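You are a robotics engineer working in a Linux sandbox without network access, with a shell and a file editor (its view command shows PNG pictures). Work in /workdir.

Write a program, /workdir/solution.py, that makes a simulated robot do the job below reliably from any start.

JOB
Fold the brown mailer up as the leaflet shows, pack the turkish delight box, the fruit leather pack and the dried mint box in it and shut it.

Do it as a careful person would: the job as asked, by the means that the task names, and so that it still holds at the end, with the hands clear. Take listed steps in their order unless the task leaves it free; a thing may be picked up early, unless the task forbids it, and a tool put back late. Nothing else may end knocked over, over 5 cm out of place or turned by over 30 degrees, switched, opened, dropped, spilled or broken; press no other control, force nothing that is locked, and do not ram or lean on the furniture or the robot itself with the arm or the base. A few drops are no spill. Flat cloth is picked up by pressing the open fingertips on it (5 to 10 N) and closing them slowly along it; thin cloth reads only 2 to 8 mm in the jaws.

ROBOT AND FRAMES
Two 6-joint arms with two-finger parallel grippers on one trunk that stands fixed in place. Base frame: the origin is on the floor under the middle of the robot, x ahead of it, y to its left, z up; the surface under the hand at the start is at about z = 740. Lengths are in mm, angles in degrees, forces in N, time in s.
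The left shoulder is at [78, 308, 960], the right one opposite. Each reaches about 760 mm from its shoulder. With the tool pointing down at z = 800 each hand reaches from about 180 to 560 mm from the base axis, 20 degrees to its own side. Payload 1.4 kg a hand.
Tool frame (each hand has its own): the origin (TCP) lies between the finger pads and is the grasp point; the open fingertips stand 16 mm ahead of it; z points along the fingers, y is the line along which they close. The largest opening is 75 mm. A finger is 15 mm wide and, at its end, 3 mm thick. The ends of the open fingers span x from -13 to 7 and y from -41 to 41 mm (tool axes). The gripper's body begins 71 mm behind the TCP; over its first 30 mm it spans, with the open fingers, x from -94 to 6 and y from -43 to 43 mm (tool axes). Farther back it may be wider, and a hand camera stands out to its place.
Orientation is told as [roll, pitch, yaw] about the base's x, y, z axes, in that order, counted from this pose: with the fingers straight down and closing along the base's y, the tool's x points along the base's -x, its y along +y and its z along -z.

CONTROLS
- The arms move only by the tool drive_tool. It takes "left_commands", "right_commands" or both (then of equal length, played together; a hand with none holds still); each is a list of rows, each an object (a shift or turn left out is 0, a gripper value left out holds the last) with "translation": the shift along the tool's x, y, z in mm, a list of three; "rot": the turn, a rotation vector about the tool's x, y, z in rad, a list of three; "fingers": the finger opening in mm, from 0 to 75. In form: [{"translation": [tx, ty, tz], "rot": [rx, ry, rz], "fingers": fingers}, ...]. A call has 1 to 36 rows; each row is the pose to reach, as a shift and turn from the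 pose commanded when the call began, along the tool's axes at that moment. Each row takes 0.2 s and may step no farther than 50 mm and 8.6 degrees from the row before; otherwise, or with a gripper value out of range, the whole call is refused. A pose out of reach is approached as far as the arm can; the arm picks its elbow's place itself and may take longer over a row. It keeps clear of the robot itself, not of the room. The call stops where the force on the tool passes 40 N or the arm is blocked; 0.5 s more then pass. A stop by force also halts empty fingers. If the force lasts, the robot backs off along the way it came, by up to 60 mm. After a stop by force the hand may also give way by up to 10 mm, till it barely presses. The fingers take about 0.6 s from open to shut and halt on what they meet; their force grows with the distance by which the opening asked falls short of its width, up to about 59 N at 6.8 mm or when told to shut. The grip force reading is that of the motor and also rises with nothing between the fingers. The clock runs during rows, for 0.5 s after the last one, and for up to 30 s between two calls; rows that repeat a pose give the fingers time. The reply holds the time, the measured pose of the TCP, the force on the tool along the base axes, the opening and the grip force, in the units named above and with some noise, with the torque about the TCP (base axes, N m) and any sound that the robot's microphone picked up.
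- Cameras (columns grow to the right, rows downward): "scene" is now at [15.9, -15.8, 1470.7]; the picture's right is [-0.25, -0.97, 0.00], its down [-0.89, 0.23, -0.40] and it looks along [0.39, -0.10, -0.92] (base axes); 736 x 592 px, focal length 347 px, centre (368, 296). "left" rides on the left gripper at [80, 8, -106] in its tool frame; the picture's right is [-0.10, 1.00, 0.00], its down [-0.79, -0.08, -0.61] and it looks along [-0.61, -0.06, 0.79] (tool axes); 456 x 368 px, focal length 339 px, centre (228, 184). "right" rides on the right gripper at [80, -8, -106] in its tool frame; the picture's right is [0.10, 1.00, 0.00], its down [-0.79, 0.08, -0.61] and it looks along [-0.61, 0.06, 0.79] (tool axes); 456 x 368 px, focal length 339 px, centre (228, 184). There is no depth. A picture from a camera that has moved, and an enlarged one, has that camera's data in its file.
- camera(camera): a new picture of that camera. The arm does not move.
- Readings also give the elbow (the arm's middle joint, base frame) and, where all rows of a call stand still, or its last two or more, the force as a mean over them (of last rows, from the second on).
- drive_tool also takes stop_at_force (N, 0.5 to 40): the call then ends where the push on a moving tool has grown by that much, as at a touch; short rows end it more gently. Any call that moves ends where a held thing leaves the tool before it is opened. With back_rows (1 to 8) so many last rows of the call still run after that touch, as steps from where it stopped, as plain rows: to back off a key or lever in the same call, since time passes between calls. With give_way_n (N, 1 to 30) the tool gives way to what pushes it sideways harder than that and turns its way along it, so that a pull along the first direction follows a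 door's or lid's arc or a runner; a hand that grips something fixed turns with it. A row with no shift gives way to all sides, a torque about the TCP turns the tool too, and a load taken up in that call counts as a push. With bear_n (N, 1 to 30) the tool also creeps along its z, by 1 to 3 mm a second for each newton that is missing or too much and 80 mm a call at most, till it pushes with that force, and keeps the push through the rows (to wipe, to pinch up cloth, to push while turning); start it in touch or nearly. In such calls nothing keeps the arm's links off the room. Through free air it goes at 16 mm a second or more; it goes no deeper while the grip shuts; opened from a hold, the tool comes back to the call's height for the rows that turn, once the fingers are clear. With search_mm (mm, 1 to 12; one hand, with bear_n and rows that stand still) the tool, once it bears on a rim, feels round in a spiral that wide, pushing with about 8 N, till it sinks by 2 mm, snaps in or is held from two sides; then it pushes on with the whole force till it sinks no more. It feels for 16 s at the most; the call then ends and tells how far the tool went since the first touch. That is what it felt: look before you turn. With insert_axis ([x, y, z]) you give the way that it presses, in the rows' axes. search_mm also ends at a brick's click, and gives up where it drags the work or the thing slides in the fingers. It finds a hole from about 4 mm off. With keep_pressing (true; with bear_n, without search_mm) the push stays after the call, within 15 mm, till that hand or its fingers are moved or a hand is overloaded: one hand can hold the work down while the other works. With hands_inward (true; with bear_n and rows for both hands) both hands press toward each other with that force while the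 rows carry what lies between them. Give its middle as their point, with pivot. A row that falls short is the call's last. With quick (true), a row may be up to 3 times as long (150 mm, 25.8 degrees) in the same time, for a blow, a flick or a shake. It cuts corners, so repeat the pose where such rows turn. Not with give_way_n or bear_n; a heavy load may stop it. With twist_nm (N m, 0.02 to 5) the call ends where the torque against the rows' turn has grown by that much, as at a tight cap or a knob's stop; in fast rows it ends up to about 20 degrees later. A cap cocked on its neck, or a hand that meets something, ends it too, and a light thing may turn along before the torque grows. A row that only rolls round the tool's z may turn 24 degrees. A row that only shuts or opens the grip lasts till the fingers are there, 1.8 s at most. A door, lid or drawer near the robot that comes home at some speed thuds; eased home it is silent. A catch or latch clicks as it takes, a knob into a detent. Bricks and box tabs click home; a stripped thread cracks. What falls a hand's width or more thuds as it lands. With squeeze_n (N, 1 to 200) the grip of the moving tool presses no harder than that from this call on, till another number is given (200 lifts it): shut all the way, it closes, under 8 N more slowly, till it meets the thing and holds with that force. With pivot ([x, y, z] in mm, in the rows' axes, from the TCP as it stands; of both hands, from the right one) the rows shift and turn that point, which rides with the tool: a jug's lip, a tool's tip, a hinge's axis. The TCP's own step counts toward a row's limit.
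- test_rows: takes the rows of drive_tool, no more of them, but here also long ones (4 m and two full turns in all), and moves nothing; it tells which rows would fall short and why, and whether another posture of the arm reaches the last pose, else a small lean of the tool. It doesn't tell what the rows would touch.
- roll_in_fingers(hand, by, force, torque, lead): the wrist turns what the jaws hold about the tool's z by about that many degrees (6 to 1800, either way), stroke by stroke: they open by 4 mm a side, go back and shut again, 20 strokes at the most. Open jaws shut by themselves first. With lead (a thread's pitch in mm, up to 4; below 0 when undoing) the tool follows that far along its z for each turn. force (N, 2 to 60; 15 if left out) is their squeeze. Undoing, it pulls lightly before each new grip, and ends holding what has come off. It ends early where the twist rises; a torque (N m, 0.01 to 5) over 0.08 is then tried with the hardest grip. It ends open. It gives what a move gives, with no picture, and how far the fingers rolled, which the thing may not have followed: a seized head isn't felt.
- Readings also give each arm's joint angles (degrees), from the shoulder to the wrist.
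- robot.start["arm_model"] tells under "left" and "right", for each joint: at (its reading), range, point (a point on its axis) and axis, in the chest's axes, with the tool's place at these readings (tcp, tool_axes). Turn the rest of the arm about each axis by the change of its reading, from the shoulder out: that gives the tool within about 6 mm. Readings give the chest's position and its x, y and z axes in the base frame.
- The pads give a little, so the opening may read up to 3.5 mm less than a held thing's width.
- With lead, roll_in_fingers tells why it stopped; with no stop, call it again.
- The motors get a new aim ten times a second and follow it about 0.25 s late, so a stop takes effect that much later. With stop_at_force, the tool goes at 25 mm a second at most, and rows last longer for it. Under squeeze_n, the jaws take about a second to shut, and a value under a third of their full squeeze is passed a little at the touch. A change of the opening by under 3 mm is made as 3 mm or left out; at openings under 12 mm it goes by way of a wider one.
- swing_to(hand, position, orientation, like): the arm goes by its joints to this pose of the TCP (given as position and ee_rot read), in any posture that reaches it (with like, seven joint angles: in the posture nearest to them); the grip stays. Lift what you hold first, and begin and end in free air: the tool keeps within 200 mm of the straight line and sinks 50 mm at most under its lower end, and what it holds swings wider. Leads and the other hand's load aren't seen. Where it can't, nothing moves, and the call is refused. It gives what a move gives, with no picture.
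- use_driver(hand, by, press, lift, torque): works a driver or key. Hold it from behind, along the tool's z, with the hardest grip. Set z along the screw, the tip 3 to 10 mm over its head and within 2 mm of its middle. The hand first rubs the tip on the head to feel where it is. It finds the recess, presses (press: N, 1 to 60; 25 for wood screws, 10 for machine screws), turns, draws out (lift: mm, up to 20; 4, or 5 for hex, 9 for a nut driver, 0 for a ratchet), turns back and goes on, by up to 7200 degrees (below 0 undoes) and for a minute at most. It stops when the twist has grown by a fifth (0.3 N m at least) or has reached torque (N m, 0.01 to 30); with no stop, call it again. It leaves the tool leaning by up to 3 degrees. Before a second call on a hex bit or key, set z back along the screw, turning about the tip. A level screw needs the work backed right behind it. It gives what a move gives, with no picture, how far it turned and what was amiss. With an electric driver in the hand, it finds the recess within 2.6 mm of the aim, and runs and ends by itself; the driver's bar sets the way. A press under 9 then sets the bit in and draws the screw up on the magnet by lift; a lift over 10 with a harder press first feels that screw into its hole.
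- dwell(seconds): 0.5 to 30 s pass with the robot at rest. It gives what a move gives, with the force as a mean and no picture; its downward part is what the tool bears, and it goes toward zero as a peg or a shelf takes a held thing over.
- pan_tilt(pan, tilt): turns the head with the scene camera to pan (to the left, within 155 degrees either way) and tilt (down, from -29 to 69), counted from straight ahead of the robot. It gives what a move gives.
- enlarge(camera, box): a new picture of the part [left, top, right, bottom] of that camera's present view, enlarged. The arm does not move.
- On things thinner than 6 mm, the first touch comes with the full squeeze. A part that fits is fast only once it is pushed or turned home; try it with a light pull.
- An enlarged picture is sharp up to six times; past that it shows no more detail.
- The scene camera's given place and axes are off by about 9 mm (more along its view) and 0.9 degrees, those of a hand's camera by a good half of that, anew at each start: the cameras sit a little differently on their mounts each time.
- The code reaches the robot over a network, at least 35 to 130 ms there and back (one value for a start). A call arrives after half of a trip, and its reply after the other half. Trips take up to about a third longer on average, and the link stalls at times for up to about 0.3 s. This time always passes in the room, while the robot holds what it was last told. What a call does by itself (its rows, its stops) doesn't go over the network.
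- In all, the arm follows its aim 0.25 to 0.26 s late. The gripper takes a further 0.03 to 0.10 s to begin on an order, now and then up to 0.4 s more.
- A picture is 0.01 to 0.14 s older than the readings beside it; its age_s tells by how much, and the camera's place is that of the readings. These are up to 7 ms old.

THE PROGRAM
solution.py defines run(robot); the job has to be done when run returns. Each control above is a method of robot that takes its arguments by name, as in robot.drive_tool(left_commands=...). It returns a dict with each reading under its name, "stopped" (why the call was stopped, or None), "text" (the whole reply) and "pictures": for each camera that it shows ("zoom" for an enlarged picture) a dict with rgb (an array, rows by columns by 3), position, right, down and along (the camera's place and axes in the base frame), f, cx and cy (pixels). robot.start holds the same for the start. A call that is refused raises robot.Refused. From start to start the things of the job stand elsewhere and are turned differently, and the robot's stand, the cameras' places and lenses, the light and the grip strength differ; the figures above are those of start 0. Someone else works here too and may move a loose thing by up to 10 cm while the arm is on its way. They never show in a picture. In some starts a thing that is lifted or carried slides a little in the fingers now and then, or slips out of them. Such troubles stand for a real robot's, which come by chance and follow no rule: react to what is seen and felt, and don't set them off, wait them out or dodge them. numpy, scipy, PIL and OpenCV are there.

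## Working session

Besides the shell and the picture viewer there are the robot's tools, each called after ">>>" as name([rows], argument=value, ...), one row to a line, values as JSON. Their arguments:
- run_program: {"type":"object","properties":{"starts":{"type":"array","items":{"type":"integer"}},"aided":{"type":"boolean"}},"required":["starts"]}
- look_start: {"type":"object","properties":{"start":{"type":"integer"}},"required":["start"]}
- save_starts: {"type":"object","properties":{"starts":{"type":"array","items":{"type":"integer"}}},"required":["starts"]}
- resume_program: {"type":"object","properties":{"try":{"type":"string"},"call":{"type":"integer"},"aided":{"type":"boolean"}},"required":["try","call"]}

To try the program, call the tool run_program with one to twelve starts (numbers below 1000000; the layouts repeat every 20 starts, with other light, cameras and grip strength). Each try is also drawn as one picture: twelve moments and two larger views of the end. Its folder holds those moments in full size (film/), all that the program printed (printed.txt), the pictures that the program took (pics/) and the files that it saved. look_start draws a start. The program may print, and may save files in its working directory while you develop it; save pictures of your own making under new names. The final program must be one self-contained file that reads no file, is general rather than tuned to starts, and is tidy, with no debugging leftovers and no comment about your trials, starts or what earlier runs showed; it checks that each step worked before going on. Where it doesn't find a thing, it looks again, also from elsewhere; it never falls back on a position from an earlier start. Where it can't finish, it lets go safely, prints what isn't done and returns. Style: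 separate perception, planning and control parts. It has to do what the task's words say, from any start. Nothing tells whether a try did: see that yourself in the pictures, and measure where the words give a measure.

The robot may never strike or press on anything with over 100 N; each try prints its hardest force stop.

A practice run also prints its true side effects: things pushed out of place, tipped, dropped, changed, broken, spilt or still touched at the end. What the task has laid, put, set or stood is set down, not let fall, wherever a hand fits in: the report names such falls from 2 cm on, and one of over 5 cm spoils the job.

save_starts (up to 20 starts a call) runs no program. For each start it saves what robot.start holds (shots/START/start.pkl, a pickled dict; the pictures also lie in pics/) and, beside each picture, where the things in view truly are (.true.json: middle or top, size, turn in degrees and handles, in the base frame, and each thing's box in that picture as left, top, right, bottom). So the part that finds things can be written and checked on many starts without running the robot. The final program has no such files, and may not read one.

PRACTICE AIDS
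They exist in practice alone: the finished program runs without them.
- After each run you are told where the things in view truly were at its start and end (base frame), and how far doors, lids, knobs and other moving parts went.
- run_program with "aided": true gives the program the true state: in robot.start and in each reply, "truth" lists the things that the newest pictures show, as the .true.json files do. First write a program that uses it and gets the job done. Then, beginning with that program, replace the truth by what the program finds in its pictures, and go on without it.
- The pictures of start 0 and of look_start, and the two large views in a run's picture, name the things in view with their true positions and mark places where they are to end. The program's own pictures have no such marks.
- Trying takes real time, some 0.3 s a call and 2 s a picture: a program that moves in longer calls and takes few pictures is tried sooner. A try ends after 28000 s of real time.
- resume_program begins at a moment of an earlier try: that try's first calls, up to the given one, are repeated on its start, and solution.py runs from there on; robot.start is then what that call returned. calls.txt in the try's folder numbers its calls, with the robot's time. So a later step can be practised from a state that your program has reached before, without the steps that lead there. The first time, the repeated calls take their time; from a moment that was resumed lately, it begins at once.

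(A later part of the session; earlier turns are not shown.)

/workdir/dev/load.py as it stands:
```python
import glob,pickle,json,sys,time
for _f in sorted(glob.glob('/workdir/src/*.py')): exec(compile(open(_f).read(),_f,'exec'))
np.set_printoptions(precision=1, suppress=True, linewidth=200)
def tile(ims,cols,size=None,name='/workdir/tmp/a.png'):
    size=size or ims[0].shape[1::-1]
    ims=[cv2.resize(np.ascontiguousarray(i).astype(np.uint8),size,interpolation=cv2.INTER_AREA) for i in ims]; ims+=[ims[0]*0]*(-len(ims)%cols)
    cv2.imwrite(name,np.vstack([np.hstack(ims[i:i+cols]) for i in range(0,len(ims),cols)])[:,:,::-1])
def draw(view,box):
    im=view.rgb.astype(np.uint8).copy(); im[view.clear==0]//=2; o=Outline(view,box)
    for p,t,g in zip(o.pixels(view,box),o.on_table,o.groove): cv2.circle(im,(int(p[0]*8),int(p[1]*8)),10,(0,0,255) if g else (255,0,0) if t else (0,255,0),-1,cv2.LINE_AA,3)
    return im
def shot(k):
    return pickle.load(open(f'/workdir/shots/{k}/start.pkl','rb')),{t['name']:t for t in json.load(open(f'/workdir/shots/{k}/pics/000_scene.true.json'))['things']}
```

```bash
cd /workdir && cat src/f_job.py
```

```text
# =================================================================== the job

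Step = namedtuple('Step', 'name action arguments panels', defaults=((), ()))


class Job:
    """The steps of the job. Each can start from whatever a failed try of it has left."""

    def __init__(self, robot):
        self.arms = Arms(robot)
        self.eyes = Eyes(robot, self.arms)
        self.box = self.table = self.places = self.anchor = None
        self.items, self.packed, self.stack_top, self.clicks_when_locked = {}, [], vec(0, 6), {}

    def steps(self):
        return [Step('find the things', self.survey),
                Step('put the things aside', self.clear_table),
                Step('slide the blank within reach', self.slide_blank),
                Step('match the hands to the camera', self.calibrate),
                Step('fold the front wall', self.fold_front_wall, (), ['front wall']),
                *[Step('fold the %s %s' % (hand, ear), fold, [hand], ['front wall', hand + ' ' + ear])
                  for hand in HANDS for ear, fold in (('front ear', self.fold_front_ear), ('back ear', self.fold_back_ear))],
                Step('crease the right side', self.crease_side, ['right'], ['right outer wall', 'right inner wall']),
                Step('raise the back wall and lock the right side', self.lock_side, ['right']),
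                Step('crease the left side', self.crease_side, ['left'], ['left outer wall', 'left inner wall']),
                Step('lock the left side', self.lock_side, ['left']),
                *[Step('pack the ' + item.name, self.pack, [item]) for item in ITEMS],
                *[Step('fold the %s wing' % hand, self.fold_wing, [hand], ['lid', hand + ' lid wing']) for hand in HANDS],
                Step('fold the tuck flap', self.fold_flap, ['right'], ['lid', 'tuck flap']),
                Step('shut the lid', self.shut_lid, ['right'], ['lid'])]

    def attempt(self, step):
        """Try a step up to five times, after a failure from how its panels are then seen to stand. Tell whether it got done."""
        for again in range(5):
            try:
                if again and step.panels:
                    self.look(*step.panels, span=120)
                step.action(*step.arguments)
                return True
            except Exception as failure:
                print('Could not %s: %s.' % (step.name, failure))
                self.clear_hands()
        return False

    # ------------------------------------------------------------ basic moves

    def look(self, *panels, span=24, otherwise=()):
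        """See where the mailer is, and how the named panels and a standing lid and its flap are bent."""
        spans = {'lid': 9, 'tuck flap': 12} if self.box.angle('back wall') > 70 else {}
        self.box = self.eyes.mailer(self.box, {**spans, **dict.fromkeys(panels, span)}, otherwise, loose=not self.anchor)
        return self.box

    def expect(self, name, low, high=180):
        if not low <= self.box.angle(name) <= high:
            raise Failure('the %s stands at %.0f degrees' % (name, self.box.angle(name)))

    def travel(self, hand, *ways, **options):
        """Through free air."""
        self.arms.move({hand: self.arms.swing(hand, *ways)}, rest=1, **options)
        self.arms.settle(hand)

    def approach(self, hand, ways):
        """Go through ways(mailer) to just short of the mailer, and follow it if it has been moved meanwhile."""
        for _ in range(3):
            before = self.box
            self.travel(hand, *ways(before), squeeze_n=200)
            if self.anchor or self.look().distance(before) < 8:
                return
            self.withdraw(hand)
        raise Failure('the mailer does not keep its place')

    def withdraw(self, *hands):
        """Up and out to the side of the mailer, in front of its lid."""
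        paths = {}
        for hand in hands:
            goal = self.arms.goal[hand]
            u, v, z = self.box.local(goal.tip)
            above = self.box.way((u, v, max(z, 125)), goal.rot)
            aside = self.box.way((SIDE[hand] * max(SIDE[hand] * u, 150), min(v, -20), max(z, 135)), goal.rot)
            paths[hand] = [above, aside] + self.arms.swing(hand, stand_by(self.box, hand), start=aside)
        self.arms.move(paths)

    def park(self, *hands):
        self.arms.move({hand: self.arms.swing(hand, parked(self.arms.linkage[hand])) for hand in hands})

    def release(self, hand, gap=26, off=None):
        tip, rot = self.arms.pose(hand)
        away = tip + (-55 * rot[:, 2] if off is None else off)
        self.arms.move({hand: [Way(tip, rot, 0), Way(tip, rot, gap), Way(tip, rot, gap), Way(away, rot, gap)]}, step=15, squeeze_n=200)

    def let_go(self, hand):
        """Open the hand where it is, and take it up and out of the mailer."""
        tip, rot = self.arms.pose(hand)
        gap, back = min(75, self.arms.width(hand) + 22), tip - 30 * rot[:, 2] + 30 * UP
        if tip[2] < TABLE + 260:
            self.arms.move({hand: [Way(tip, rot, gap)]}, rest=2, squeeze_n=200)
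            self.arms.move({hand: [Way(back, rot, gap), Way(vec(*back[:2], max(back[2], TABLE + 125)), rot, gap)]}, step=15)
            if self.box and self.box.angle('back wall') > 22 and abs(self.box.local(back)[0]) < 200:
                self.withdraw(hand)

    def clear_hands(self):
        """Take both hands away, the one that holds the mailer last."""
        hands, self.anchor = sorted(HANDS, key=lambda hand: hand == self.anchor), None
        for hand in hands:
            for _ in range(3):
                try:
                    self.let_go(hand)
                    self.park(hand)
                    break
                except Failure as failure:
                    print('The %s hand is held up: %s.' % (hand, failure))

    def pinches(self, hand):
        return .8 < self.arms.width(hand) < 5

    def check_pinch(self, hand):
        if not self.pinches(hand):
            raise Failure('the %s hand has missed the card' % hand)

    def pinch(self, grasp, bend=None, down=3, gap=34, from_edge=False):
        """Take a standing panel between the fingers, along the tool or square to the panel's edge."""
        hand = grasp.hand

        def astride(box, distance):
            way = grasp.way(box.bent(bend or {}), gap)
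            return way._replace(tip=grasp.way(box).tip + distance * (grasp.outward(box) if from_edge else -way.rot[:, 2]))
        for _ in range(2):
            self.approach(hand, lambda box: [astride(box, 75), astride(box, 45)])
            held = self.box.bent(bend or {})
            self.arms.move({hand: [astride(self.box, 0), grasp.way(held), grasp.way(held, down=down)]}, step=15, rest=1)
            if self.pinches(hand):
                self.box = held
                return
            self.release(hand, gap, astride(self.box, 60).tip - astride(self.box, 0).tip)
            self.withdraw(hand)
            self.look(PANELS[grasp.panel].parent, grasp.panel, span=60)
        raise Failure('the %s hand has missed the %s' % (hand, grasp.panel))

    def carry(self, grasp, bend, down, count=6):
        """Bend a held panel about its crease, pressing that on the table."""
        goal = self.box.bent(bend)
        self.arms.move({grasp.hand: [grasp.way(state, down=down) for state in self.box.towards(goal, count)]}, step=20)
        self.box = goal

    def steady(self, down=8, against=np.zeros(3)):
        """The way of the hand that holds the mailer, while it bears a push."""
        return self.arms.goal[self.anchor]._replace(force=-down * UP - against)

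    def hold(self, hand, place):
        """Hold the mailer down by its front wall, at about this place."""
        grasp = grasp_for(hand, 'anchor')
        if self.anchor != hand:
            self.unhold()
            self.pinch(grasp, down=8, from_edge=True)
            self.anchor = hand
            self.look()
        for _ in range(3):
            if self.box.distance(place) > 16:
                self.drag(grasp, place)
                self.look()

    def drag(self, grasp, place):
        """Bring the mailer to a place by its front wall, which is raised a little meanwhile."""
        route = drag_route(self.table, self.box, self.box.put(place.pose))
        self.arms.move({grasp.hand: [grasp.way(state.put(state.pose, 8), down=-1) for state in route]
                        + [grasp.way(route[-1], down=8)]}, step=15, rest=1)
        self.box = route[-1 if self.pinches(grasp.hand) else len(route) // 2]
        self.check_pinch(grasp.hand)

    def unhold(self):
        hand, self.anchor = self.anchor, None
        if hand:
            self.release(hand, off=60 * UP)
            self.withdraw(hand)
            self.look('front wall', span=9)

    def pin(self, hand, place, lean, down, tipped=False):
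        """Hold the mailer down with the shut fingers on its base. If it may be tipped back, come in behind its front wall."""
        if tipped:
            self.travel(hand, *[pin_way(self.box, hand, (place[0], v), lean, height) for v, height in ((70, 150), (50, 45))], squeeze_n=200)
        else:
            self.approach(hand, lambda box: [pin_way(box, hand, place, lean, height) for height in (130, 20)])
        self.arms.move({hand: [pin_way(self.box, hand, place, lean, 0, force) for force in (0, down)]}, step=10)
        self.anchor = hand

    def unpin(self):
        hand, self.anchor = self.anchor, None
        way = self.arms.goal[hand]
        rot = turn(self.box.axes[:, 1], 12 * SIDE[hand]) @ way.rot
        self.arms.move({hand: [Way(way.tip + 25 * UP, rot), Way(way.tip + 127 * UP + 25 * SIDE[hand] * self.box.axes[:, 0], rot)]}, step=25)
        self.withdraw(hand)

    def tow(self, place):
        """Slide the mailer to a place with both hands, as they hold it."""
        for _ in range(3):
            if self.box.distance(place) > 14:
                route = self.box.towards(self.box.put(place.pose), 4)
                self.arms.move({hand: [self.box.ride(self.arms.goal[hand], state) for state in route] for hand in HANDS}, step=10, rest=2)
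                self.box = route[-1]
                self.look()

    def scoop_in_air(self, grasp, bend, height):
        """With the mailer lifted by its front wall, pinch a panel that lay flat; then set the mailer down again."""
        hand, rest, lifted = grasp.hand, self.steady(), self.box.put(self.box.pose, height)
        near, enter, close, grasp = scoop_ways(grasp, lifted, lifted.bent(bend), 22, 64, 14)
        self.arms.move({self.anchor: [rest._replace(tip=rest.tip + 58 * UP, force=UP)]}, step=20)
        try:
            self.travel(hand, *near, squeeze_n=200)
            self.arms.move({hand: enter}, step=7)
            self.arms.move({hand: close}, step=8, rest=2)
            self.check_pinch(hand)
            self.box = self.box.bent(bend)
            self.arms.move({self.anchor: [rest], hand: [grasp.way(self.box, down=3)]}, step=8)
        except Failure:
            self.release(hand)
            self.arms.move({self.anchor: [rest]}, step=15)
            raise
        return grasp

    # ------------------------------------------------------------ the things

    def others(self, item):
        return [block(other, self.items[other.name]) for other in ITEMS if other not in self.packed and other is not item]

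    def take(self, hand, item, leans, box):
        """Grip an item that lies on the table, beside the box if that stands. Gives the item's pose and the hand's lean."""
        for again in range(6):
            if again:
                self.park(*HANDS)
                self.items[item.name] = self.eyes.item(item)
            for _ in range(4):
                plan = item_grasp(self.arms.linkage[hand], self.table, self.items[item.name], leans, box)
                if plan is None:
                    near, pull = pull_ways(self.arms.linkage[hand], item, self.items[item.name], box)
                    self.travel(hand, *near)
                    self.arms.move({hand: pull}, step=12)
                    break
                pose, lean = plan
                self.travel(hand, item_way(pose, lean, 60))
                seen = find_item(self.eyes.from_hand(hand), item)
                if seen is None and again < 2:
                    break
                seen = pose if seen is None else vec(*seen[:2], pose[2] + wrapped(seen[2] - pose[2], 180))
                self.items[item.name] = seen
                if np.abs(seen - pose).max() < 12:
                    if self.grip(hand, item, seen, lean):
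                        return seen, lean
                    break
        raise Failure('the %s cannot be taken' % item.name)

    def grip(self, hand, item, pose, lean):
        width = item.size[1]
        gap = np.clip(width + 2 * (finger_room(item, pose, self.others(item)) - 9), width + 12, 75)
        self.arms.move({hand: [item_way(pose, lean, 40, gap), item_way(pose, lean, 1, gap), item_way(pose, lean, 1, gap, 4)]}, step=12, rest=1)
        height = self.arms.pose(hand)[0][2] - TABLE + 4
        self.arms.move({hand: [item_way(pose, lean, height, gap), item_way(pose, lean, height, 0)]}, rest=5, squeeze_n=12)
        if -6 < self.arms.width(hand) - width < 4:
            return True
        self.arms.move({hand: [item_way(pose, lean, height, 75), item_way(pose, lean, 80, 75)]}, step=20)
        return False

    def holds(self, hand, item):
        return self.arms.goal[hand].grip == 0 and self.arms.width(hand) > item.size[1] - 10

    def check_held(self, hand, item):
        if not self.holds(hand, item):
            raise Failure('the %s has slipped out of the fingers' % item.name)

    def set_down(self, hand, item, way, via=()):
        """Lower a held item until it bears on what is below it, and let go."""
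        self.check_held(hand, item)
        self.arms.move({hand: [*via, way._replace(tip=way.tip + 15 * UP)]}, step=18, resume=False)
        self.check_held(hand, item)
        self.arms.move({hand: [way, way._replace(force=-3 * UP)]}, step=6, rest=1)
        gap = self.arms.width(hand) + 9
        way = way._replace(tip=vec(*way.tip[:2], self.arms.pose(hand)[0][2]), grip=gap)
        self.arms.move({hand: [way]}, rest=2)
        self.arms.move({hand: [way._replace(tip=way.tip - 40 * way.rot[:, 2])]}, step=15)

    @contextmanager
    def holding(self, hand, item, leans, box=None):
        """Lift an item, and give the hand's lean. If what follows fails while it is still in the fingers, put it back."""
        pose, lean = self.take(hand, item, leans, box)
        try:
            self.arms.move({hand: [item_way(pose, lean, 55, 0)]}, step=20)
            self.check_held(hand, item)
            yield lean
        except Failure:
            if self.holds(hand, item):
                tip, rot = self.arms.pose(hand)
                self.travel(hand, Way(vec(*tip[:2], TABLE + 100), rot, 0), item_way(pose, lean, 100, 0))
                self.set_down(hand, item, item_way(pose, lean, 4, 0))
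            raise
< truncated lines 296-461 >
...-1].force)
        pinned([shut] * 3 + [shut._replace(grip=13)] * 4 + [shut, grasp.way(self.box, down=5)], step=8, rest=2)
        self.check_pinch(hand)
        self.unpin()

    def overfold(self, grasp):
        """Bend the upright front wall on to about 147 degrees. For the last of that it pivots in a light grip."""
        hand = grasp.hand

        def height():
            return self.arms.pose(hand)[0][2] - TABLE - CARD / 2
        radius = height()
        self.carry(grasp, {'front wall': 128}, 10)
        way = self.arms.goal[hand]
        self.arms.move({hand: [way]}, rest=3, squeeze_n=12)
        for angle, down in zip(np.linspace(131, 176, 16), np.linspace(10, 25, 16)):
            self.arms.move({hand: [grasp.way(self.box.bent({'front wall': angle}), down=down)._replace(rot=way.rot)]}, step=8)
            if height() < radius * sin(147):
                break
        self.arms.wait(6)
        self.arms.move({hand: [way]}, step=8)
        self.carry(grasp, {'front wall': 92}, 2, count=4)

    def fold_front_wall(self):
        """Stand the front wall up, and fold it far enough past square that it springs back to upright."""
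        hand = 'right' if self.places.front.origin[1] < 0 else 'left'
        grasp = grasp_for(hand, 'front wall')
        if self.box.angle('front wall') < 13:
            self.slide_blank(30)
            self.lever_front_wall(hand)
            if not any(self.lever_front_wall(hand) for _ in range(3)):
                raise Failure('the front wall slips off the finger')
            self.withdraw(hand)
        if self.box.angle('front wall') < 50:
            self.lift_front_wall(grasp)
        else:
            self.pinch(grasp, from_edge=True)
        self.carry(grasp, {'front wall': 90}, 6, count=1)
        self.drag(grasp, self.places.ears.put(self.places.ears.pose - (10, 0, 0)))
        self.overfold(grasp)
        self.release(hand, 30)
        self.withdraw(hand)
        self.box = self.box.bent({'front wall': 86, 'left front ear': -10, 'right front ear': -10})
        self.look('front wall', 'left front ear', 'right front ear')
        self.expect('front wall', 78, 100)

    def fold_front_ear(self, hand):
        grasp = grasp_for(hand, 'front ear')
        self.hold(OTHER[hand], self.places.ears)
        self.pinch(grasp, {grasp.panel: max(24, self.box.angle(grasp.panel))}, gap=54)
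        self.carry(grasp, {grasp.panel: 139}, 1, count=10)
        self.arms.wait(6)
        self.carry(grasp, {grasp.panel: 85}, 1, count=4)
        self.release(hand)
        self.withdraw(hand)
        self.look(grasp.panel)
        self.expect(grasp.panel, 68, 102)

    def fold_back_ear(self, hand):
        grasp = grasp_for(hand, 'back ear')
        self.hold(OTHER[hand], self.places.ears)
        grasp = self.scoop_in_air(grasp, {grasp.panel: max(55, self.box.angle(grasp.panel))}, 34)
        self.carry(grasp, {grasp.panel: 122}, 4)
        self.arms.wait(6)
        self.carry(grasp, {grasp.panel: 72}, 2, count=4)
        self.release(hand)
        self.withdraw(hand)
        self.look(grasp.panel)
        self.expect(grasp.panel, 58, 102)

    def crease_side(self, hand):
        """Bend the outer and the inner wall so that they stay half up."""
        grasp, outer, inner = grasp_for(hand, 'side'), hand + ' outer wall', hand + ' inner wall'
        self.hold(OTHER[hand], self.places.sides if self.box.angle('back wall') > 70 else self.places.ears)
        if self.box.angle(outer) < 22:
            self.box = side_bent(self.box, hand, 0, np.clip(self.box.angle(inner) / 2, 0, 15))
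            grasp = self.scoop_in_air(grasp, side_bent(self.box, hand, 5, 44).angles, 50)
        else:
            self.pinch(grasp, down=0, from_edge=True)

        def lead(*stages):
            stages = np.concatenate([np.linspace(a, b, 7)[1:] for a, b in zip(stages, stages[1:])])
            self.arms.move({hand: [grasp.way(side_bent(self.box, hand, a, b))._replace(force=push * inward(self.box, hand, a)) for a, b, push in stages],
                            self.anchor: [self.steady(8, push * inward(self.box, hand, a)) for a, _, push in stages]}, step=20)
        lead((self.box.angle(outer), self.box.angle(inner), .8), (90, 8, 2.4))
        self.arms.wait(5)
        lead((90, 8, 2.4), (45, 72, 0))
        self.arms.wait(3)
        lead((45, 72, 0), (48, 42, 0))
        self.release(hand)
        self.withdraw(hand)
        self.box = side_bent(self.box, hand, 49, 34)
        self.look(outer, inner, span=30)
        self.expect(outer, 28)
        self.expect(inner, 18)

    def raise_back_wall(self, hand, again):
        """Stand the back wall up by its ear, and keep hold of that. The other hand pins the base, which the lid would tip."""
        other, ear = OTHER[hand], hand + ' back ear'
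        self.unhold()
        self.pin(other, (25, 0), (15, 12), 6, tipped=again)
        if again:
            self.box = self.box.bent({'back wall': 30, ear: 75})
            self.look('back wall', ear, span=32)
        if self.box.angle('back wall') < 22:
            grasp, rest = grasp_for(hand, 'low back wall'), self.box.angle(ear)
            self.pinch(grasp)
            self.carry(grasp, {ear: 90}, 3, count=1)
            self.carry(grasp, {'back wall': 48}, 4, count=4)
            self.tow(self.places.sides)
            self.carry(grasp, {'back wall': 68}, 4, count=2)
            self.arms.wait(5)
            self.carry(grasp, {'back wall': 35, ear: rest}, 2, count=4)
            self.release(hand, 30)
        grasp = grasp_for(hand, 'high back wall')
        self.pinch(grasp, {ear: max(80, self.box.angle(ear))})
        self.carry(grasp, {ear: 90}, 3, count=1)
        self.carry(grasp, {'back wall': 66}, 3, count=3)
        self.tow(self.places.sides)
        self.unpin()
        self.anchor = hand
        self.carry(grasp, {'back wall': 86}, 6, count=3)

    def press_home(self, hand, squeezed, clicks):
        """Press a rolled side down ever harder with the palm. The fingers, barely touching, keep its tabs over their slots."""
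        linkage, rot, grip = self.arms.linkage[hand], squeezed.rot, squeezed.grip + 1
        for opening in (grip + 6, grip):
            self.arms.move({hand: [squeezed._replace(grip=opening)]}, step=15, rest=6)
        if self.arms.reading[hand + '_gripper_force'] > 30:
            return
        self.arms.move({hand: [Way(squeezed.tip - 7 * UP, rot, grip, -8 * UP, PALM)]}, step=5, rest=2)
        for press, seconds in ((20, .5), (28, 2), (33, 6), (35, 10), (37, 10), (40, 10)):
            self.arms.move({hand: [palm_way(linkage, self.arms.pose(hand)[0], rot, grip, press)]}, step=10, rest=2, may_stop=True)
            self.arms.wait(seconds)
            if self.arms.clicks >= clicks:
                break
        self.arms.move({hand: [palm_way(linkage, *self.arms.pose(hand), grip, 0)]}, step=30, may_stop=True)

    def roll_side(self, hand, clicks):
        """Roll a creased side over the ears, and press it home until so many clicks have been heard in all."""
        near, rise, squeeze = roll_ways(self.box, hand)
        self.travel(hand, *near, squeeze_n=200)
        self.arms.move({hand: rise}, step=12)
        self.arms.move({hand: squeeze}, step=8, rest=8)
        squeezed = Way(*self.arms.pose(hand), self.arms.width(hand))
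        for _ in range(4):
            if 6 < squeezed.grip < 13 and self.arms.clicks < clicks:
                self.press_home(hand, squeezed, clicks)
        self.release(hand, max(24, self.arms.width(hand) + 14), 55 * UP)
        self.arms.move({hand: [self.box.way((SIDE[hand] * 100, 0, 115), upright(self.box, hand, 15, 25))]})
        self.withdraw(hand)

    def lock_side(self, hand):
        """Roll a side until both its tabs have clicked home. The other hand holds the back wall up, or else the mailer down."""
        other, outer = OTHER[hand], hand + ' outer wall'
        first = self.box.angle(other + ' wall top') < 70
        locked = {**side_angles(hand, 90, 90, 90), hand + ' front ear': 90, hand + ' back ear': 90}
        sprung = {**side_angles(hand, 52, 35, 65), **{hand + ear: self.box.angle(hand + ear) for ear in (' front ear', ' back ear')}}
        creased = side_angles(hand, 46, 5, 28)
        again = hand in self.clicks_when_locked
        clicks = self.clicks_when_locked.setdefault(hand, self.arms.clicks + 2)
        rolled = self.box.angle(hand + ' wall top') > 20
        self.box = self.box.bent(sprung if rolled else creased)
        if self.arms.clicks < clicks:
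            if first:
                self.raise_back_wall(other, again)
            else:
                self.hold(other, self.places.sides)
        for _ in range(5):
            if self.arms.clicks >= clicks:
                break
            self.look(outer, span=16, otherwise=[creased] * rolled + [locked] * (self.arms.clicks == clicks - 1))
            try:
                self.roll_side(hand, clicks)
            except Failure as failure:
                print('Could not roll the %s side: %s.' % (hand, failure))
                self.let_go(hand)
            self.box, rolled = self.box.bent(sprung), True
        if self.arms.clicks < clicks:
            raise Failure('the tabs of the %s side have not clicked home' % hand)
        if first and self.anchor:
            self.anchor = None
            self.release(other, 24, 70 * UP)
            self.withdraw(other)
        self.box = self.box.bent({**locked, 'front wall': 89, 'back wall': 88 if first else 90, other + ' back ear': 75 if first else 90})
        self.look(outer, span=14, otherwise=[sprung])
        self.expect(outer, 78)
        self.box = self.box.bent({outer: 90})

    # ------------------------------------------------------------ the lid

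    def fold_wing(self, hand):
        """Bend a wing by its tip, then squeeze it flat on the lid, so that it stays a little past square."""
        grasp = grasp_for(hand, 'wing')
        wing = grasp.panel
        self.hold(OTHER[hand], self.places.lid)
        self.arms.move({self.anchor: [self.steady(12)]})
        self.look(wing, span=12)
        if self.box.angle(wing) < 55:
            self.pinch(grasp, down=0, gap=50)
            self.carry(grasp, {wing: 15, 'lid': 4}, 2, count=1)
            self.carry(grasp, {wing: 120}, 2, count=7)
            self.arms.wait(4)
            self.carry(grasp, {wing: 70, 'lid': 3}, 0, count=2)
            self.release(hand, 30)
            box = self.look(wing, span=12)
            self.arms.move({hand: [grasp.way(box.bent({wing: 35}), 40, back=65)]})
        box = self.box
        self.travel(hand, wing_way(box, hand, 75, 42, 14, 200), wing_way(box, hand, 40, 42, 14), squeeze_n=200)
        sweep = [wing_way(box, hand, out, front, rear, push=push) for out, front, rear, push in ((12, 40, 8, 0), (-10, 38, 4, 2.5), (-28, 28, 2, 3))]
        for way in sweep:
            self.arms.move({hand: [way], self.anchor: [self.steady(12, way.force)]}, step=12)
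        self.arms.move({hand: [wing_way(box, hand, -28, 3, -3)], self.anchor: [self.steady(12)]}, step=8, rest=3)
        self.arms.wait(3)
        self.arms.move({hand: [wing_way(box, hand, *place) for place in ((-26, 20, 4), (-10, 40, 10), (30, 40, 20), (80, 40, 20, 200))]}, step=15)
        self.withdraw(hand)
        self.box = box.bent({wing: 100})
        self.look(wing)
        self.expect(wing, 88)

    def fold_flap(self, hand):
        grasp = grasp_for(hand, 'flap')
        self.hold(OTHER[hand], self.places.lid)
        self.arms.move({self.anchor: [self.steady(12)]})
        box = self.look()
        way = grasp.way(box, 50)
        self.travel(hand, way._replace(tip=way.tip + 55 * grasp.outward(box) - 20 * way.rot[:, 2]), squeeze_n=200)
        self.arms.move({hand: [way, grasp.way(box)]}, step=15, rest=2)
        self.check_pinch(hand)
        self.carry(grasp, {'tuck flap': 60, 'lid': -16}, 2, count=4)
        self.carry(grasp, {'tuck flap': 118, 'lid': -30}, 4, count=4)
        self.arms.wait(5)
        self.carry(grasp, {'tuck flap': 70, 'lid': -5}, 2, count=5)
        self.carry(grasp, {'tuck flap': 64, 'lid': 14}, 2, count=2)
        self.arms.wait(3)
        self.carry(grasp, {'lid': 2}, 1, count=1)
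        self.release(hand, 30)
        self.withdraw(hand)
        self.look('tuck flap')
        self.expect('tuck flap', 45)

    def tuck_flap(self, hand):
        """Bend the flap under between the fingers, and lead it down behind the front wall."""
        lid, flap = self.box.angle('lid'), self.box.angle('tuck flap')
        self.approach(hand, lambda box: [corner_way(box, hand, lid, flap, 16, lift)._replace(force=0 * UP) for lift in (70, 35)])
        box, lids = self.box, lid + max(0, 22 - lid) * vec(.15, .3, .5, 1)
        self.arms.move({hand: [corner_way(box, hand, lid, flap, 16)]}, step=12)
        self.arms.move({hand: [corner_way(box, hand, *stage) for stage in ((lids[0], min(flap + 17, 92), 14), (lids[1], 92, 12), (lids[1], 92, 2))]}, step=8)
        self.arms.move({hand: [corner_way(box, hand, *stage, squeezed=True) for stage in ((lids[2], 104), (lids[3], 116))]}, step=8)
        if self.arms.width(hand) > self.arms.goal[hand].grip + 6:
            raise Failure('the tuck flap has not bent under')
        for angle in (34, 46, 54, 60, 66):
            if angle > lid:
                self.arms.move({hand: [corner_way(box, hand, angle, 116, squeezed=True)]}, step=8)
        self.arms.move({hand: [lid_way(box, hand, 67, 26, 56, 4), lid_way(box, hand, 70, 5, 66, 4)]}, step=8)

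    def shut_lid(self, hand):
        """Tuck the flap in and press the lid home."""
        self.unhold()
        if self.look().distance(self.places.lid) > 30 and self.box.angle('lid') < 30:
            self.hold(OTHER[hand], self.places.lid)
            self.unhold()
        if self.box.angle('lid') < 64:
            self.tuck_flap(hand)
        else:
            self.approach(hand, lambda box: [lid_way(box, hand, min(box.angle('lid'), 76), 0, 66, lift=lift) for lift in (70, 25)])
        box = self.box
        self.arms.move({hand: [lid_way(box, hand, angle, 0, 66, press) for angle, press in ((80, 6), (90, 8), (90, 14))]}, step=6, rest=2)
        self.arms.wait(4)
        self.arms.move({hand: [lid_way(box, hand, 90, 0, 66, press, lift) for press, lift in ((3, 0), (0, 10), (0, 25), (0, 80))]}, step=6)
        self.box = box.bent({'lid': 90, 'tuck flap': 90})
        self.withdraw(hand)
        self.arms.wait(5)
        self.look(otherwise=[{'lid': angle, 'tuck flap': 62} for angle in (12, 28, 44, 60, 72)])
        self.expect('lid', 81)
        if lid_ajar(self.eyes.close_up(self.box.at(0, 10, 90), 250), self.box):
            raise Failure('the lid stands ajar')


def run(robot):
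    job = Job(robot)
    steps = job.steps()
    for number, step in enumerate(steps):
        if not job.attempt(step):
            print('Not done: %s.' % '; '.join(step.name for step in steps[number:]))
            return
    job.park(*HANDS)
    print('The mailer is folded, packed and shut.')
```

```bash
cd /workdir && sed -n 294,462p src/f_job.py
```

```text
                self.set_down(hand, item, item_way(pose, lean, 4, 0))
            raise

    def survey(self):
        self.park(*HANDS)
        self.box = self.eyes.level_head(self.eyes.blank())
        self.items = {item.name: self.eyes.item(item) for item in ITEMS}
        view = self.eyes.head
        self.table = Table(view, footprint(self.box) + [view.at_height(view.project(corners), TABLE) for corners in self.others(None)])
        self.places = work_places(self.table)

    def clear_table(self):
        """Move the items that lie where the blank will be folded."""
        busy, moved = busy_area(self.table, self.box, self.places), []
        for _ in range(2 * len(ITEMS) + 1):
            self.items = {item.name: self.eyes.item(item) for item in ITEMS}
            in_the_way = [item for item in ITEMS if sample(busy, cells(block(item, self.items[item.name]))).min() < (0 if item.name in moved else 15) + 1]
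            if not in_the_way:
                return
            item, places = next_aside(self.arms.linkage, self.table, busy, self.items, in_the_way)
            hand = hand_for(self.items[item.name])
            with self.holding(hand, item, places) as lean:
                self.travel(hand, item_way(places[lean], lean, 55, 0))
                self.set_down(hand, item, item_way(places[lean], lean, 4, 0))
            self.arms.move({hand: [item_way(places[lean], lean, 90, None)]})
            self.park(hand)
            moved.append(item.name)
        raise Failure('some things are still in the way')

    def pack(self, item):
        """Lay an item into the box, on top of those before it. One that has fallen, or lies where a wing has to go, is put right."""
        hand, floor, laid = hand_for(self.items[item.name]), CARD + sum(other.size[2] for other in self.packed), False
        s = SIDE[hand]
        place = vec(*np.clip((self.stack_top + (-8 * s, 6)) / 2, (-12, -4), 12), floor)
        self.unhold()
        for tries_left in range(5, -1, -1):
            if self.look().distance(self.places.lid) > 45:
                self.hold('right', self.places.lid)
                self.unhold()
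            view = self.eyes.close_up(self.box.at(0, 10, 90), 250)
            share = share_inside(view, self.box, item)
            u, v = place_in_box(view, self.box, item, floor) if share > .05 else place[:2]
            if share <= .05:
                self.lay_in(hand, item, place)
            elif tries_left > 1 and share_inside(view, self.box, item, 115) > share + .04:
                self.reseat(hand, item, vec(s * 58, 2, 38), place, 75, (8, -28))
            elif tries_left > 1 and share < .75 and abs(u) > 30:
                self.reseat(hand, item, vec(54 * np.sign(u), v - 4, 24), place, 70, (-28, 8) if s * u > 0 else (8, -28))
            elif not laid or tries_left > 1 and abs(u) + item.size[0] / 2 > 67:
                self.reseat(hand, item, vec(np.clip(u, -40, 40), v, floor), place, item.size[1] + 16, (-12, -12))
            else:
                self.packed.append(item)
                self.stack_top = vec(u, v)
                return
            laid = True
        raise Failure('the %s is not seen in the box' % item.name)

    def lay_in(self, hand, item, place):
        s = SIDE[hand]

        def way(u, v, z, grip=0):
            return packing_way(self.box, hand, lean, (u, v, z), grip)
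        with self.holding(hand, item, PACKING_LEANS, self.box) as lean:
            x, y, yaw = self.items[item.name]
            self.travel(hand, item_way((min(x, 560), -s * max(abs(y), 260), yaw), lean, 70, 0), way(s * 240, -20, 94))
            self.check_held(hand, item)
            if self.look().distance(self.places.lid) > 70:
                raise Failure('the mailer has been moved')
            self.travel(hand, way(s * 240, -20, 94), way(s * 165, place[1] - 3, 94))
            self.set_down(hand, item, way(*place + 9 * UP), [way(place[0] + s * 15, place[1] - 3, 94)])
        self.arms.move({hand: [way(place[0], -15, 115, None), way(s * 240, -20, 120, 75)]}, step=25)

    def reseat(self, hand, item, lying, place, gap, leans):
        """Take up an item where it has fallen, level it by going from one lean to another, and set it down in its place."""
        def way(at, height, grip=gap, lean=leans[0]):
            return packing_way(self.box, hand, lean, at + height * UP, grip, np.interp(at[2] + height, (13, 35), (7, 15)))
        lying = vec(lying[0], np.clip(lying[1], -8, 14), lying[2])
        beside, above = way(vec(SIDE[hand] * 240, -20, 0), 115), way(vec(lying[0], -12, 0), 115)
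        self.travel(hand, beside, above)
        self.arms.move({hand: [way(lying, 10)]}, step=10, rest=1)
        self.arms.move({hand: [way(lying, 10, 0)]}, rest=5, squeeze_n=12)
        if self.holds(hand, item):
            over = vec(*place[:2], max(lying[2], place[2]))
            self.set_down(hand, item, way(place, 10, 0, leans[1]), [way(lying, 34, 0), way(over, 34, 0), way(over, 34, 0, leans[1])])
        else:
            self.arms.move({hand: [way(lying, 10)]}, rest=2)
        self.arms.move({hand: [above._replace(grip=None), beside]}, step=25)

    # ------------------------------------------------------------ the blank

    def slide_blank(self, tolerance=22):
        goal, linkage = self.places.front, self.arms.linkage
        for _ in range(6):
            self.box = self.box.put(self.eyes.blank().pose)
            if self.box.distance(goal) < tolerance:
                return
            spots, route = drag_plan(linkage, self.table, self.box, goal)

            def ways(box, height, down=0.):
                return {hand: pressing(linkage[hand], box.at(*spot) + height * UP, down) for hand, spot in spots.items()}
            self.arms.move({hand: self.arms.swing(hand, way) for hand, way in ways(self.box, 50).items()})
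            if self.box.distance(self.look()) < 20:
                self.arms.move({hand: [way, way._replace(force=-8 * UP)] for hand, way in ways(self.box, 0).items()}, step=12, rest=1)
                self.arms.move({hand: [pressing(linkage[hand], b.at(*spot), 8, 3 * unit(b.at(*spot) - a.at(*spot)))
                                       for a, b in zip([self.box] + route, route)] for hand, spot in spots.items()}, step=12, rest=2)
                self.arms.catch_up(*spots)
                self.arms.move({hand: [pressing(linkage[hand], self.arms.pose(hand)[0] + height * UP) for height in (0, 70)] for hand in spots}, step=15)
            self.park(*spots)
        raise Failure('the blank does not follow the fingers')

    def calibrate(self):
        """Learn the arms' errors from how their cameras see the flat blank."""
        self.slide_blank(40)
        self.box = self.eyes.level_head(self.box)
        for hand in HANDS:
            self.eyes.sightings[hand].clear()
            for way in sighting_ways(self.arms.linkage[hand], self.table, self.box):
                self.travel(hand, way)
                self.arms.recalibrate(hand, self.eyes.sight_blank(hand, self.box))
            self.park(hand)
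            if len(self.eyes.sightings[hand]) < 5:
                raise Failure('the %s camera does not see the blank well' % hand)
        if self.box.distance(self.look()) > 3:
            raise Failure('the blank was moved meanwhile')

    def lever_front_wall(self, hand):
        """Bend the front wall's edge off the table: one finger pins the base, the other presses on the edge, and the hand rocks.

        Tells whether the edge stayed on the finger to the end."""
        u, away = SIDE[hand] * 25, vec(0, 1, 0)
        self.approach(hand, lambda box: [lever_way(box, hand, (u, -128, z), 1, rock, 75) for z, rock in ((70, 0), (30, -6))])
        box = self.box

        def outer_finger():
            tip, rot = self.arms.pose(hand)
            return min((box.local(tip + d * self.arms.width(hand) / 2 * rot[:, 1]) for d in (-1, 1)), key=lambda p: p[1])

        def pressed(rock, grip, both=False):
            return lever_way(box, hand, pivot, -1, rock, grip, 3 * away - 29 * UP, both)
        self.arms.move({hand: [lever_way(box, hand, (u, -128, 2), 1, -6, 75, force) for force in (0 * UP, -2 * UP)]}, step=6)
        self.arms.move({hand: [lever_way(box, hand, (u, -119, outer_finger()[2]), 1, -6, 75, 1.5 * away - 2 * UP)]}, step=6)
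        edge = outer_finger()
        pivot = edge + 75 * away + CARD * UP
        self.arms.move({hand: [lever_way(box, hand, edge, 1, -2, 75, -4 * UP), pressed(-2, 75, True)]}, step=12)
        self.arms.move({hand: [pressed(-2, 50, True)]}, rest=1, squeeze_n=11)
        for rock, squeeze in ((6, 12), (11, 13), (16, 14), (20, 14), (24, 14)):
            self.arms.move({hand: [pressed(rock, 50)]}, step=3, may_stop=True, squeeze_n=squeeze)
        self.arms.wait(1)
        held = self.arms.width(hand) > 56
        self.arms.move({hand: [lever_way(box, hand, pivot + z * UP, -1, rock, 75) for z, rock in ((0, 24), (30, 24), (70, 0))]}, step=20)
        self.box = box.bent({'front wall': .635 * box.angle('front wall') + 10})
        return held

    def lift_front_wall(self, grasp):
        """Raise the front wall with a finger behind its edge, and pinch it. The other hand pins the base."""
        hand = grasp.hand

        def pinned(ways, **options):
            self.arms.move({hand: ways, self.anchor: [self.steady(21, way.force * (1, 1, 0)) for way in ways]}, **options)
        self.pin(OTHER[hand], (20, -15), (25, 0), 21)
        near, (low, _), _ = lift_ways(grasp, self.look())
        self.travel(hand, *near, squeeze_n=200)
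        self.arms.move({hand: [low, low._replace(force=-3 * UP)]}, step=6, rest=1)
        _, enter, rise = lift_ways(grasp, self.box.put(self.box.pose, np.clip(self.arms.pose(hand)[0][2] - low.tip[2] + 2.5, 0, 6)))
        self.arms.move({hand: enter}, step=6, rest=1)
        pinned(rise, step=8)
        self.box = self.box.bent({'front wall': 80})
        shut = grasp.way(self.box)._replace(force=rise[-1].force)
        pinned([shut] * 3 + [shut._replace(grip=13)] * 4 + [shut, grasp.way(self.box, down=5)], step=8, rest=2)
```

```bash
cd /workdir && cat dev/dry.py && cat tmp/g.py && cat dev/overlay.py
```

```text
"""dry run of the job with an ideal world: reach, arm-arm gap, trunk, table and card clearance"""
exec(open('/workdir/dev/load.py').read())
from scipy.spatial import cKDTree
import warnings; warnings.simplefilter('ignore')
_s=open('/workdir/dev/shape.py').read().split('\n',1)[1]
_s=_s.replace("q=inverse(hand,tip,rot)","q=NOM[hand].inverse(tip,rot)").replace("shoulder(hand)","NOM[hand].shoulder"); NOM={h:Linkage(h) for h in HANDS}; exec(_s)
def _fill(p,d=6):
    o=p.outline; lo,hi=o.min(0),o.max(0); G=np.stack(np.meshgrid(np.arange(lo[0],hi[0],d),np.arange(lo[1],hi[1],d),[0.]),-1).reshape(-1,3); G=list(G[inside(o,G)>0])
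    for a,b in zip(o,np.roll(o,-1,0)): G+=list(np.linspace(a,b,int(np.linalg.norm(b-a)/4)+2))
    return np.array(G)
FILL={n:_fill(p) for n,p in PANELS.items()}
class Rob:
    def __init__(s,st): s.start=dict(st)
    def drive_tool(s,**k): return dict(s.start,stopped=None,text='')
    dwell=drive_tool
class Any(float):
    __lt__=__gt__=__le__=__ge__=lambda s,o: True
class FakeArms(Arms):
    job=None; report=None; fine=3; cards=True
    def joints(s,h): return s.linkage[h].solve(s.goal[h]) if hasattr(s,'goal') else s.motors(h)
    def width(s,h):
        f=sys._getframe(1); n=f.f_code.co_name
        if n in('grip','set_down'): return f.f_locals['item'].size[1]-1
        if n=="holds": return 50.
        if n=='lever_front_wall': return 60.
        return 9. if n=='roll_side' else max(2,s.goal[h].grip) if hasattr(s,'goal') else 75
    def move(s,paths,step=35,rest=0,may_stop=False,**o):
        aims={h:s._aims(h,s._steps(h,p,step)) for h,p in paths.items()}; n=max(len(a) for a in aims.values()); R={}
        def note(k,v,*w):
            if v<R.get(k,(1e9,))[0]: R[k]=(round(v),*w)
        st=[]; f=sys._getframe(1)
        while f and f.f_code.co_name not in('attempt','dry','<module>'): st.append(f'{f.f_code.co_name}:{f.f_lineno}'); f=f.f_back
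        free=st[0].split(':')[0] in('travel','withdraw','park'); box=s.job.box
        if free and box is not None and s.cards and not any('scoop_in' in x for x in st): card={k:box.on(k,FILL[k]) for k in PANELS}
        else: card={}
        for i in sorted(set(list(range(0,n,s.fine))+[n-1])):
            cur={h:(aims[h][min(i,len(aims[h])-1)] if h in aims else (*s.command[h],s.goal[h])) for h in HANDS}
            P={h:parts(h,c[0],c[1],c[2].grip) for h,c in cur.items()}; g=gap(P['left'],P['right'])
            if len(g)>1: note('ARMS',g[0]-(20 if 'fore' in g or 'j4' in g else 0),*g[1:],f'{i}/{n}')
            for h in aims:
                for k,Q in P[h].items():
                    if k!='fore': note('PLATE',np.hypot(np.maximum(Q[:,0]-150,0),np.maximum(abs(Q[:,2]-885)-15,0)).min(),h,k,f'{i}/{n}')
                w=cur[h][2]; q=s.linkage[h].solve(w); tip,rot,_=s.linkage[h].forward(q); note('LEAN',-np.linalg.norm(spin_of(rot.T@w.rot)),h,f'{i}/{n}')
                m=np.minimum(q-JOINT_RANGE[:,0],JOINT_RANGE[:,1]-q); note('JOINT',m.min(),h,int(m.argmin()+1))
                for k,Q in parts(h,tip,rot,w.grip).items():
                    if k!='fing': note('TABLE',Q[:,2].min()-740,h,k,f'{i}/{n}')
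                    if card and k not in('fore','j4'):
                        t=cKDTree(Q)
                        for c,X in card.items(): note('CARD',min(99,t.query(X,distance_upper_bound=30)[0].min()-1.5),h,k,c,f'{i}/{n}')
        s.report.append((st,R))
        super().move(paths,step,rest,**o); s.clicks+=2*('roll_side' in st[0])
LIMIT=dict(ARMS=22,PLATE=22,TABLE=12,LEAN=-1.5,CARD=5)
class FakeEyes:
    def close_up(s,*a): return None
    def __init__(s,job): s.job=job; s.sightings={h:[] for h in HANDS}
    def mailer(s, box, panels, *a, **k): return box
    def blank(s): return s.job.box
    def level_head(s,b): return b
    def sight_blank(s,h,b): s.sightings[h].append(0); return np.zeros(9)
    def item(s,it): return s.job.items[it.name]
    def from_hand(s,h): return s.job
class Open:
    inside=free=lambda s,p: 99.
ST7=shot(7)[0]
def make(pose,places,angles=None,fine=3):
    job=Job.__new__(Job); job.arms=FakeArms(Rob(ST7)); job.arms.job=job; job.arms.report=[]; job.arms.fine=fine; job.eyes=FakeEyes(job); job.anchor=None; job.packed=[]; job.clicks_when_locked={}
    job.box=Mailer(*pose,angles); job.table=Open(); job.places=Places(*[Mailer(*p) for p in places]); job.items={it.name:vec(x,400,90) for it,x in zip(ITEMS,(320,410,500))}
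    for h in HANDS: job.arms.goal[h]=parked(NOM[h])._replace(force=np.zeros(3),point=np.zeros(3)); job.arms.command[h]=job.arms.goal[h][:2]
    return job
_N=[0]
def share_inside(*a):
    _N[0]+=1; return 0 if _N[0]%2 else 1
def find_item(job,it,floor=0):
    if job is None: return None
    return job.items[it.name].copy()
def peek(*a,**k): pass
def show(job):
    for st,R in job.arms.report:
        bad=[f'{k} {" ".join(map(str,v))}' for k,v in R.items() if k in LIMIT and v[0]<LIMIT[k]]
        if bad: print('   ','<'.join(st),'|',' | '.join(bad))
    job.arms.report.clear()
def dry(job,first,last,verbose=True):
    for name,step,*a in job.steps()[first:last+1]:
        if verbose: print(name)
        try: step(*a[0])
        except Failure as e:
            if not verbose: raise
            print('   FAIL',e)
        if verbose: show(job)
if __name__=='__main__':
    P=eval(sys.argv[1]); dry(make(P[0],P),int(sys.argv[2]),int(sys.argv[3]))
__name__='x'
exec(open('/workdir/dev/dry.py').read())
P=[(385,0,-90)]*4
A={'front wall':90,'back wall':90,**{h+e:90 for h in HANDS for e in (' front ear',' back ear')},**side_angles('right',90,90,90),**side_angles('left',90,90,90)}
job=make(P[0],P,A,fine=1)
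seq=iter([0,1,1, .8,1,1,1,1,1, 1,1,1,1,1,1,1])
def share_inside(*a): return next(seq)
mv=FakeArms.move
card={k:job.box.on(k,FILL[k]) for k in PANELS if k!='base'}
def move(s,paths,step=35,**o):
    for h,p in paths.items():
        best=(99,)
        for w in s._steps(h,p,step):
            t,r,_=s.linkage[h].forward(s.linkage[h].solve(w))
            for k,Q in parts(h,t,r,w.grip if w.grip else 48).items():
                T=cKDTree(Q)
                for c,X in card.items(): best=min(best,(round(T.query(X,distance_upper_bound=60)[0].clip(0,99).min()-1.5),k,c))
        if best[0]<20: print('  ',sys._getframe(1).f_code.co_name,sys._getframe(1).f_lineno,best)
    mv(s,paths,step,**{k:v for k,v in o.items()})
FakeArms.move=move
for it in ITEMS: print(it.name); job.pack(it)
show(job)

# ---------------------------------------------------------------- development overlay
import pickle, zlib, base64, sys, time, traceback
np.set_printoptions(precision=1, suppress=True, linewidth=200)
_print = print
def print(*a, **k):
    with open('log.txt', 'a') as f: _print(*a, file=f)
    if not AWAY or str(a[0]).startswith(('FAILED', 'REACHED', 'Could', 'The ', 'Not')): _print(*a)
def _enc(o):
    if isinstance(o, View): return ('View', dict(place=o.place, axes=o.axes, f=o.f, centre=o.centre, light=np.zeros(o.light.shape, np.uint8)))
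    if isinstance(o, Mailer): return ('Mailer', (*o.pose, o.angles, o.origin[2] - TABLE))
    if isinstance(o, Proxy): return ('robot', None)
    if isinstance(o, tuple) and hasattr(o, '_fields'): return ('nt', type(o).__name__, [_enc(x) for x in o])
    if isinstance(o, (Job, Arms, Eyes, Table, Linkage)): return ('obj', type(o).__name__, {k: _enc(v) for k, v in vars(o).items() if k != 'reading' and not (isinstance(o, Eyes) and k == 'arms')})
    if isinstance(o, dict): return ('dict', {k: _enc(v) for k, v in o.items()})
    if isinstance(o, (list, tuple)): return (type(o).__name__, [_enc(x) for x in o])
    return ('raw', o)
def _dec(e, robot):
    k = e[0]
    if k == 'View': v = View.__new__(View); vars(v).update(e[1]); return v
    if k == 'Mailer': return Mailer(*e[1])
    if k == 'robot': return robot
    if k == 'nt':
        o = globals()[e[1]](*[_dec(x, robot) for x in e[2]])
        return [i for i in ITEMS if i.name == o.name][0] if e[1] == 'Item' else o
    if k == 'obj': c = globals()[e[1]]; o = c.__new__(c); vars(o).update({n: _dec(v, robot) for n, v in e[2].items()}); return o
    if k == 'dict': return {n: _dec(v, robot) for n, v in e[1].items()}
    if k in ('list', 'tuple'): return {'list': list, 'tuple': tuple}[k](_dec(x, robot) for x in e[1])
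    return e[1]
class Proxy:
    def __init__(s, robot):
        s._r, s.start, s.Refused, s.n, s.T, s.new, s.pic, s.frame, s.time, s.npic = robot, robot.start, robot.Refused, 0, {}, {}, None, None, robot.start['time_s'], 0
        s.note(robot.start)
    def note(s, r):
        s.time = r.get('time_s', s.time)
        if r.get('pictures'):
            s.new = {t['name']: t for t in r.get('truth', [])}; s.T.update(s.new)
    def __getattr__(s, name):
        def call(**k):
            s.n += 1; r = getattr(s._r, name)(**k); s.note(r)
            if name in ('camera', 'enlarge'): s.pic = list(r['pictures'].values())[0]
            if r.get('stopped'): print('   STOP', s.n, _where(), r['stopped'][:110])
            for h in re.findall('(?:left|right) hand out of reach.*', r.get('text', '')): print('   SHORT', s.n, _where(), h[:5], h[58:150])
            for h in re.findall('heard:.*', r.get('text', '')): print('   ', s.n, h[:60])
            return r
        return call
    def true_box(s):
        m = s.T['brown mailer']; p = vec(*m['centre'][:2], m['yaw'])
        if s.frame is not None:
            a, b = s.frame; d = b[2] - a[2]; p = vec(*(b[:2] + turn(UP, d)[:2, :2] @ (p[:2] - a[:2])), p[2] + d)
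        return Mailer(*p, {n[13:]: t['now'] for n, t in s.T.items() if 'now' in t and n.startswith('brown mailer ')})
def _where():
    f, st = sys._getframe(1), []
    while f and f.f_code.co_name not in ('attempt', 'run'):
        if f.f_code.co_name not in ('call', '_play', 'move', '_mailer', 'look', '<dictcomp>', '<genexpr>', 'peek', 'approach', 'travel'): st.append(f'{f.f_code.co_name}:{f.f_lineno}')
        f = f.f_back
    return '<'.join(st[:2])
def _short(n): return {'front wall': 'F', 'back wall': 'B', 'lid': 'lid', 'tuck flap': 'tuck'}.get(n) or ''.join(w[0] for w in n.split())
def _record(eyes, box, panels, tag):
    R = eyes.robot; p = R.pic; R.npic += 1
    pickle.dump(dict(pic={**p, 'rgb': cv2.imencode('.png', np.asarray(p['rgb'], np.uint8))[1]}, turn=eyes.head_turn, shift=eyes.head_shift, box=_enc(box), panels=panels, tag=tag,
                     truth=_enc(R.true_box()) if R.T else None, fresh=[n[13:] for n in R.new], tilt=R.T and R.T['brown mailer']['tilt'], goals=_enc({h: (*eyes.arms.pose(h), eyes.arms.width(h)) for h in HANDS}),
                     linkage=_enc(eyes.arms.linkage)), open(f'look{R.n:04d}.pkl', 'wb'))
def _complete(eyes, box, panels):
    R = eyes.robot
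    if not R.T: return
    pic, new = R.pic, dict(R.new)
    for _ in range(2):
        stale = [n for n in panels if n != 'base' and 'brown mailer ' + n not in new]
        if not stale: break
        eyes.close_up(R.true_box().on(stale[0], PANELS[stale[0]].outline.mean(0)), 14); new.update(R.new)
    R.pic, R.new = pic, new
_mailer0, _level0 = Eyes.mailer, Eyes.level_head
def _mailer(self, box, panels, rivals=(), loose=False):
    R = self.robot; t0 = time.process_time(); found = None
    if TRUST == 'truth' and R.T:
        self.close_up(box.at(0, 10, 90) if box.angle('back wall') > 45 else box.at(0, 70, 0), 250 if box.angle('back wall') > 45 else 300)
    else:
        try: found = _mailer0(self, box, panels, rivals, loose)
        except Failure:
            if not R.T or TRUST == 'vision': _record(self, box, panels, _where()); raise
    _complete(self, box, panels)
    _record(self, box, panels, _where())
    if not R.T:
        print(f'  [{R.n}]', _where(), found.pose, *[f'{_short(n)}={found.angle(n):.0f}' for n in panels]); return found
    T = R.true_box(); stale = [n for n in PANELS if 'brown mailer ' + n not in R.new]
    T = T.bent({n: (found or box).angle(n) for n in stale}); A = {n: T.angle(n) for n in panels}
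    if 'lid' in A and 'back wall' not in A: A['lid'] += T.angle('back wall') - box.angle('back wall')
    true = box.put(T.pose).bent(A); note = ''
    if found is not None:
        e = found.pose - true.pose; ea = {n: found.angle(n) - true.angle(n) for n in panels}
        bad = found.distance(true) > 6 or any(abs(v) > 8 for v in ea.values())
        note = f"{'BAD' if bad else 'err'} {e} " + ' '.join(f'{_short(n)}{v:+.0f}' for n, v in ea.items())
        if bad and TRUST == 'check': found = None
    elif TRUST != 'truth': note = 'UNSEEN'
    print(f'  [{R.n}]', _where(), T.pose, f"t{R.T['brown mailer']['tilt']}", *[f'{_short(n)}={T.angle(n):.0f}' + '?' * (n in stale) for n in PANELS if n in panels or abs(T.angle(n) - box.angle(n)) > 7], note)
    return found or true
def _level(self, box):
    R = self.robot; box = _level0(self, box)
    if R.T:
        m = R.T['brown mailer']; R.frame = vec(*m['centre'][:2], m['yaw']), box.pose; print('  head', self.head_turn, self.head_shift, 'frame', box.pose - R.frame[0], box.pose)
    return box
Eyes.mailer, Eyes.level_head = _mailer, _level
def peek(job, tag='', *panels, hand=None):
    R = job.eyes.robot; box = job.box
    job.eyes.close_up(box.at(0, 10, 70), 200); _complete(job.eyes, box, panels); T = R.true_box()
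    print(f'   ({R.n})', tag, T.pose - box.pose, f"t{R.T['brown mailer']['tilt']}", *[f'{_short(n)}={T.angle(n):.0f}' + '?' * ('brown mailer ' + n not in R.new) for n in panels],
          *[f"{h[0]}{T.local(job.arms.pose(h)[0])} e{T.axes.T @ (job.arms.pose(h)[0] - job.arms.goal[h].tip)} w{job.arms.width(h):.1f} f{T.axes.T @ job.arms.reading[h + '_force']}" for h in ([hand] if hand else [])])
def run(robot):
    global FIRST, LAST
    R = Proxy(robot)
    if STATES:
        FIRST, LAST, STATE = STATES[min(STATES, key=lambda t: abs(t - robot.start['time_s']))]
        e, R.n, R.frame, T = pickle.loads(zlib.decompress(base64.b64decode(STATE))); R.T = {**T, **R.T}
        job = _dec(e, R); job.eyes.arms = job.arms; job.arms.reading = robot.start; job.arms.clicks = 0; job.clicks_when_locked = {}; job.eyes.robot = R
    else: job = Job(R)
    steps = job.steps()
    try:
        for i in range(FIRST, LAST + 1):
            print(f'{i} {steps[i][0]} t={R.time:.0f}')
            if RETRY: ok = job.attempt(steps[i])
            else:
                try: steps[i][1](*steps[i][2]); ok = True
                except Failure as f: print('FAILED', f, _where(), [f'{x.name}:{x.lineno}' for x in traceback.extract_tb(f.__traceback__)[1:4]]); ok = False
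            if not ok: break
            job.arms.wait(.5)
            open(f'state{i + 1}_{R.n}.txt', 'wb').write(base64.b64encode(zlib.compress(pickle.dumps((_enc(job), R.n, R.frame, R.T)))))
            if i == 0:
                pickle.dump((job.table._inside, job.table._free, job.box.pose, job.items), open('table.pkl', 'wb')); print('  places', *[p.pose for p in job.places if isinstance(p, Mailer)], *job.items.values())
            if i == 3:
                for h in HANDS: print('  ', h, len(job.eyes.sightings[h]), job.arms.linkage[h].zero, job.arms.linkage[h].shoulder - job.arms.nominal[h].shoulder, job.eyes.mount_turn[h])
        else: print('REACHED', LAST, f't={R.time:.0f}')
        if job.box is not None and LAST > 0: job.eyes.close_up(job.box.at(0, 10, 60), 220)
    finally:
        pass
```

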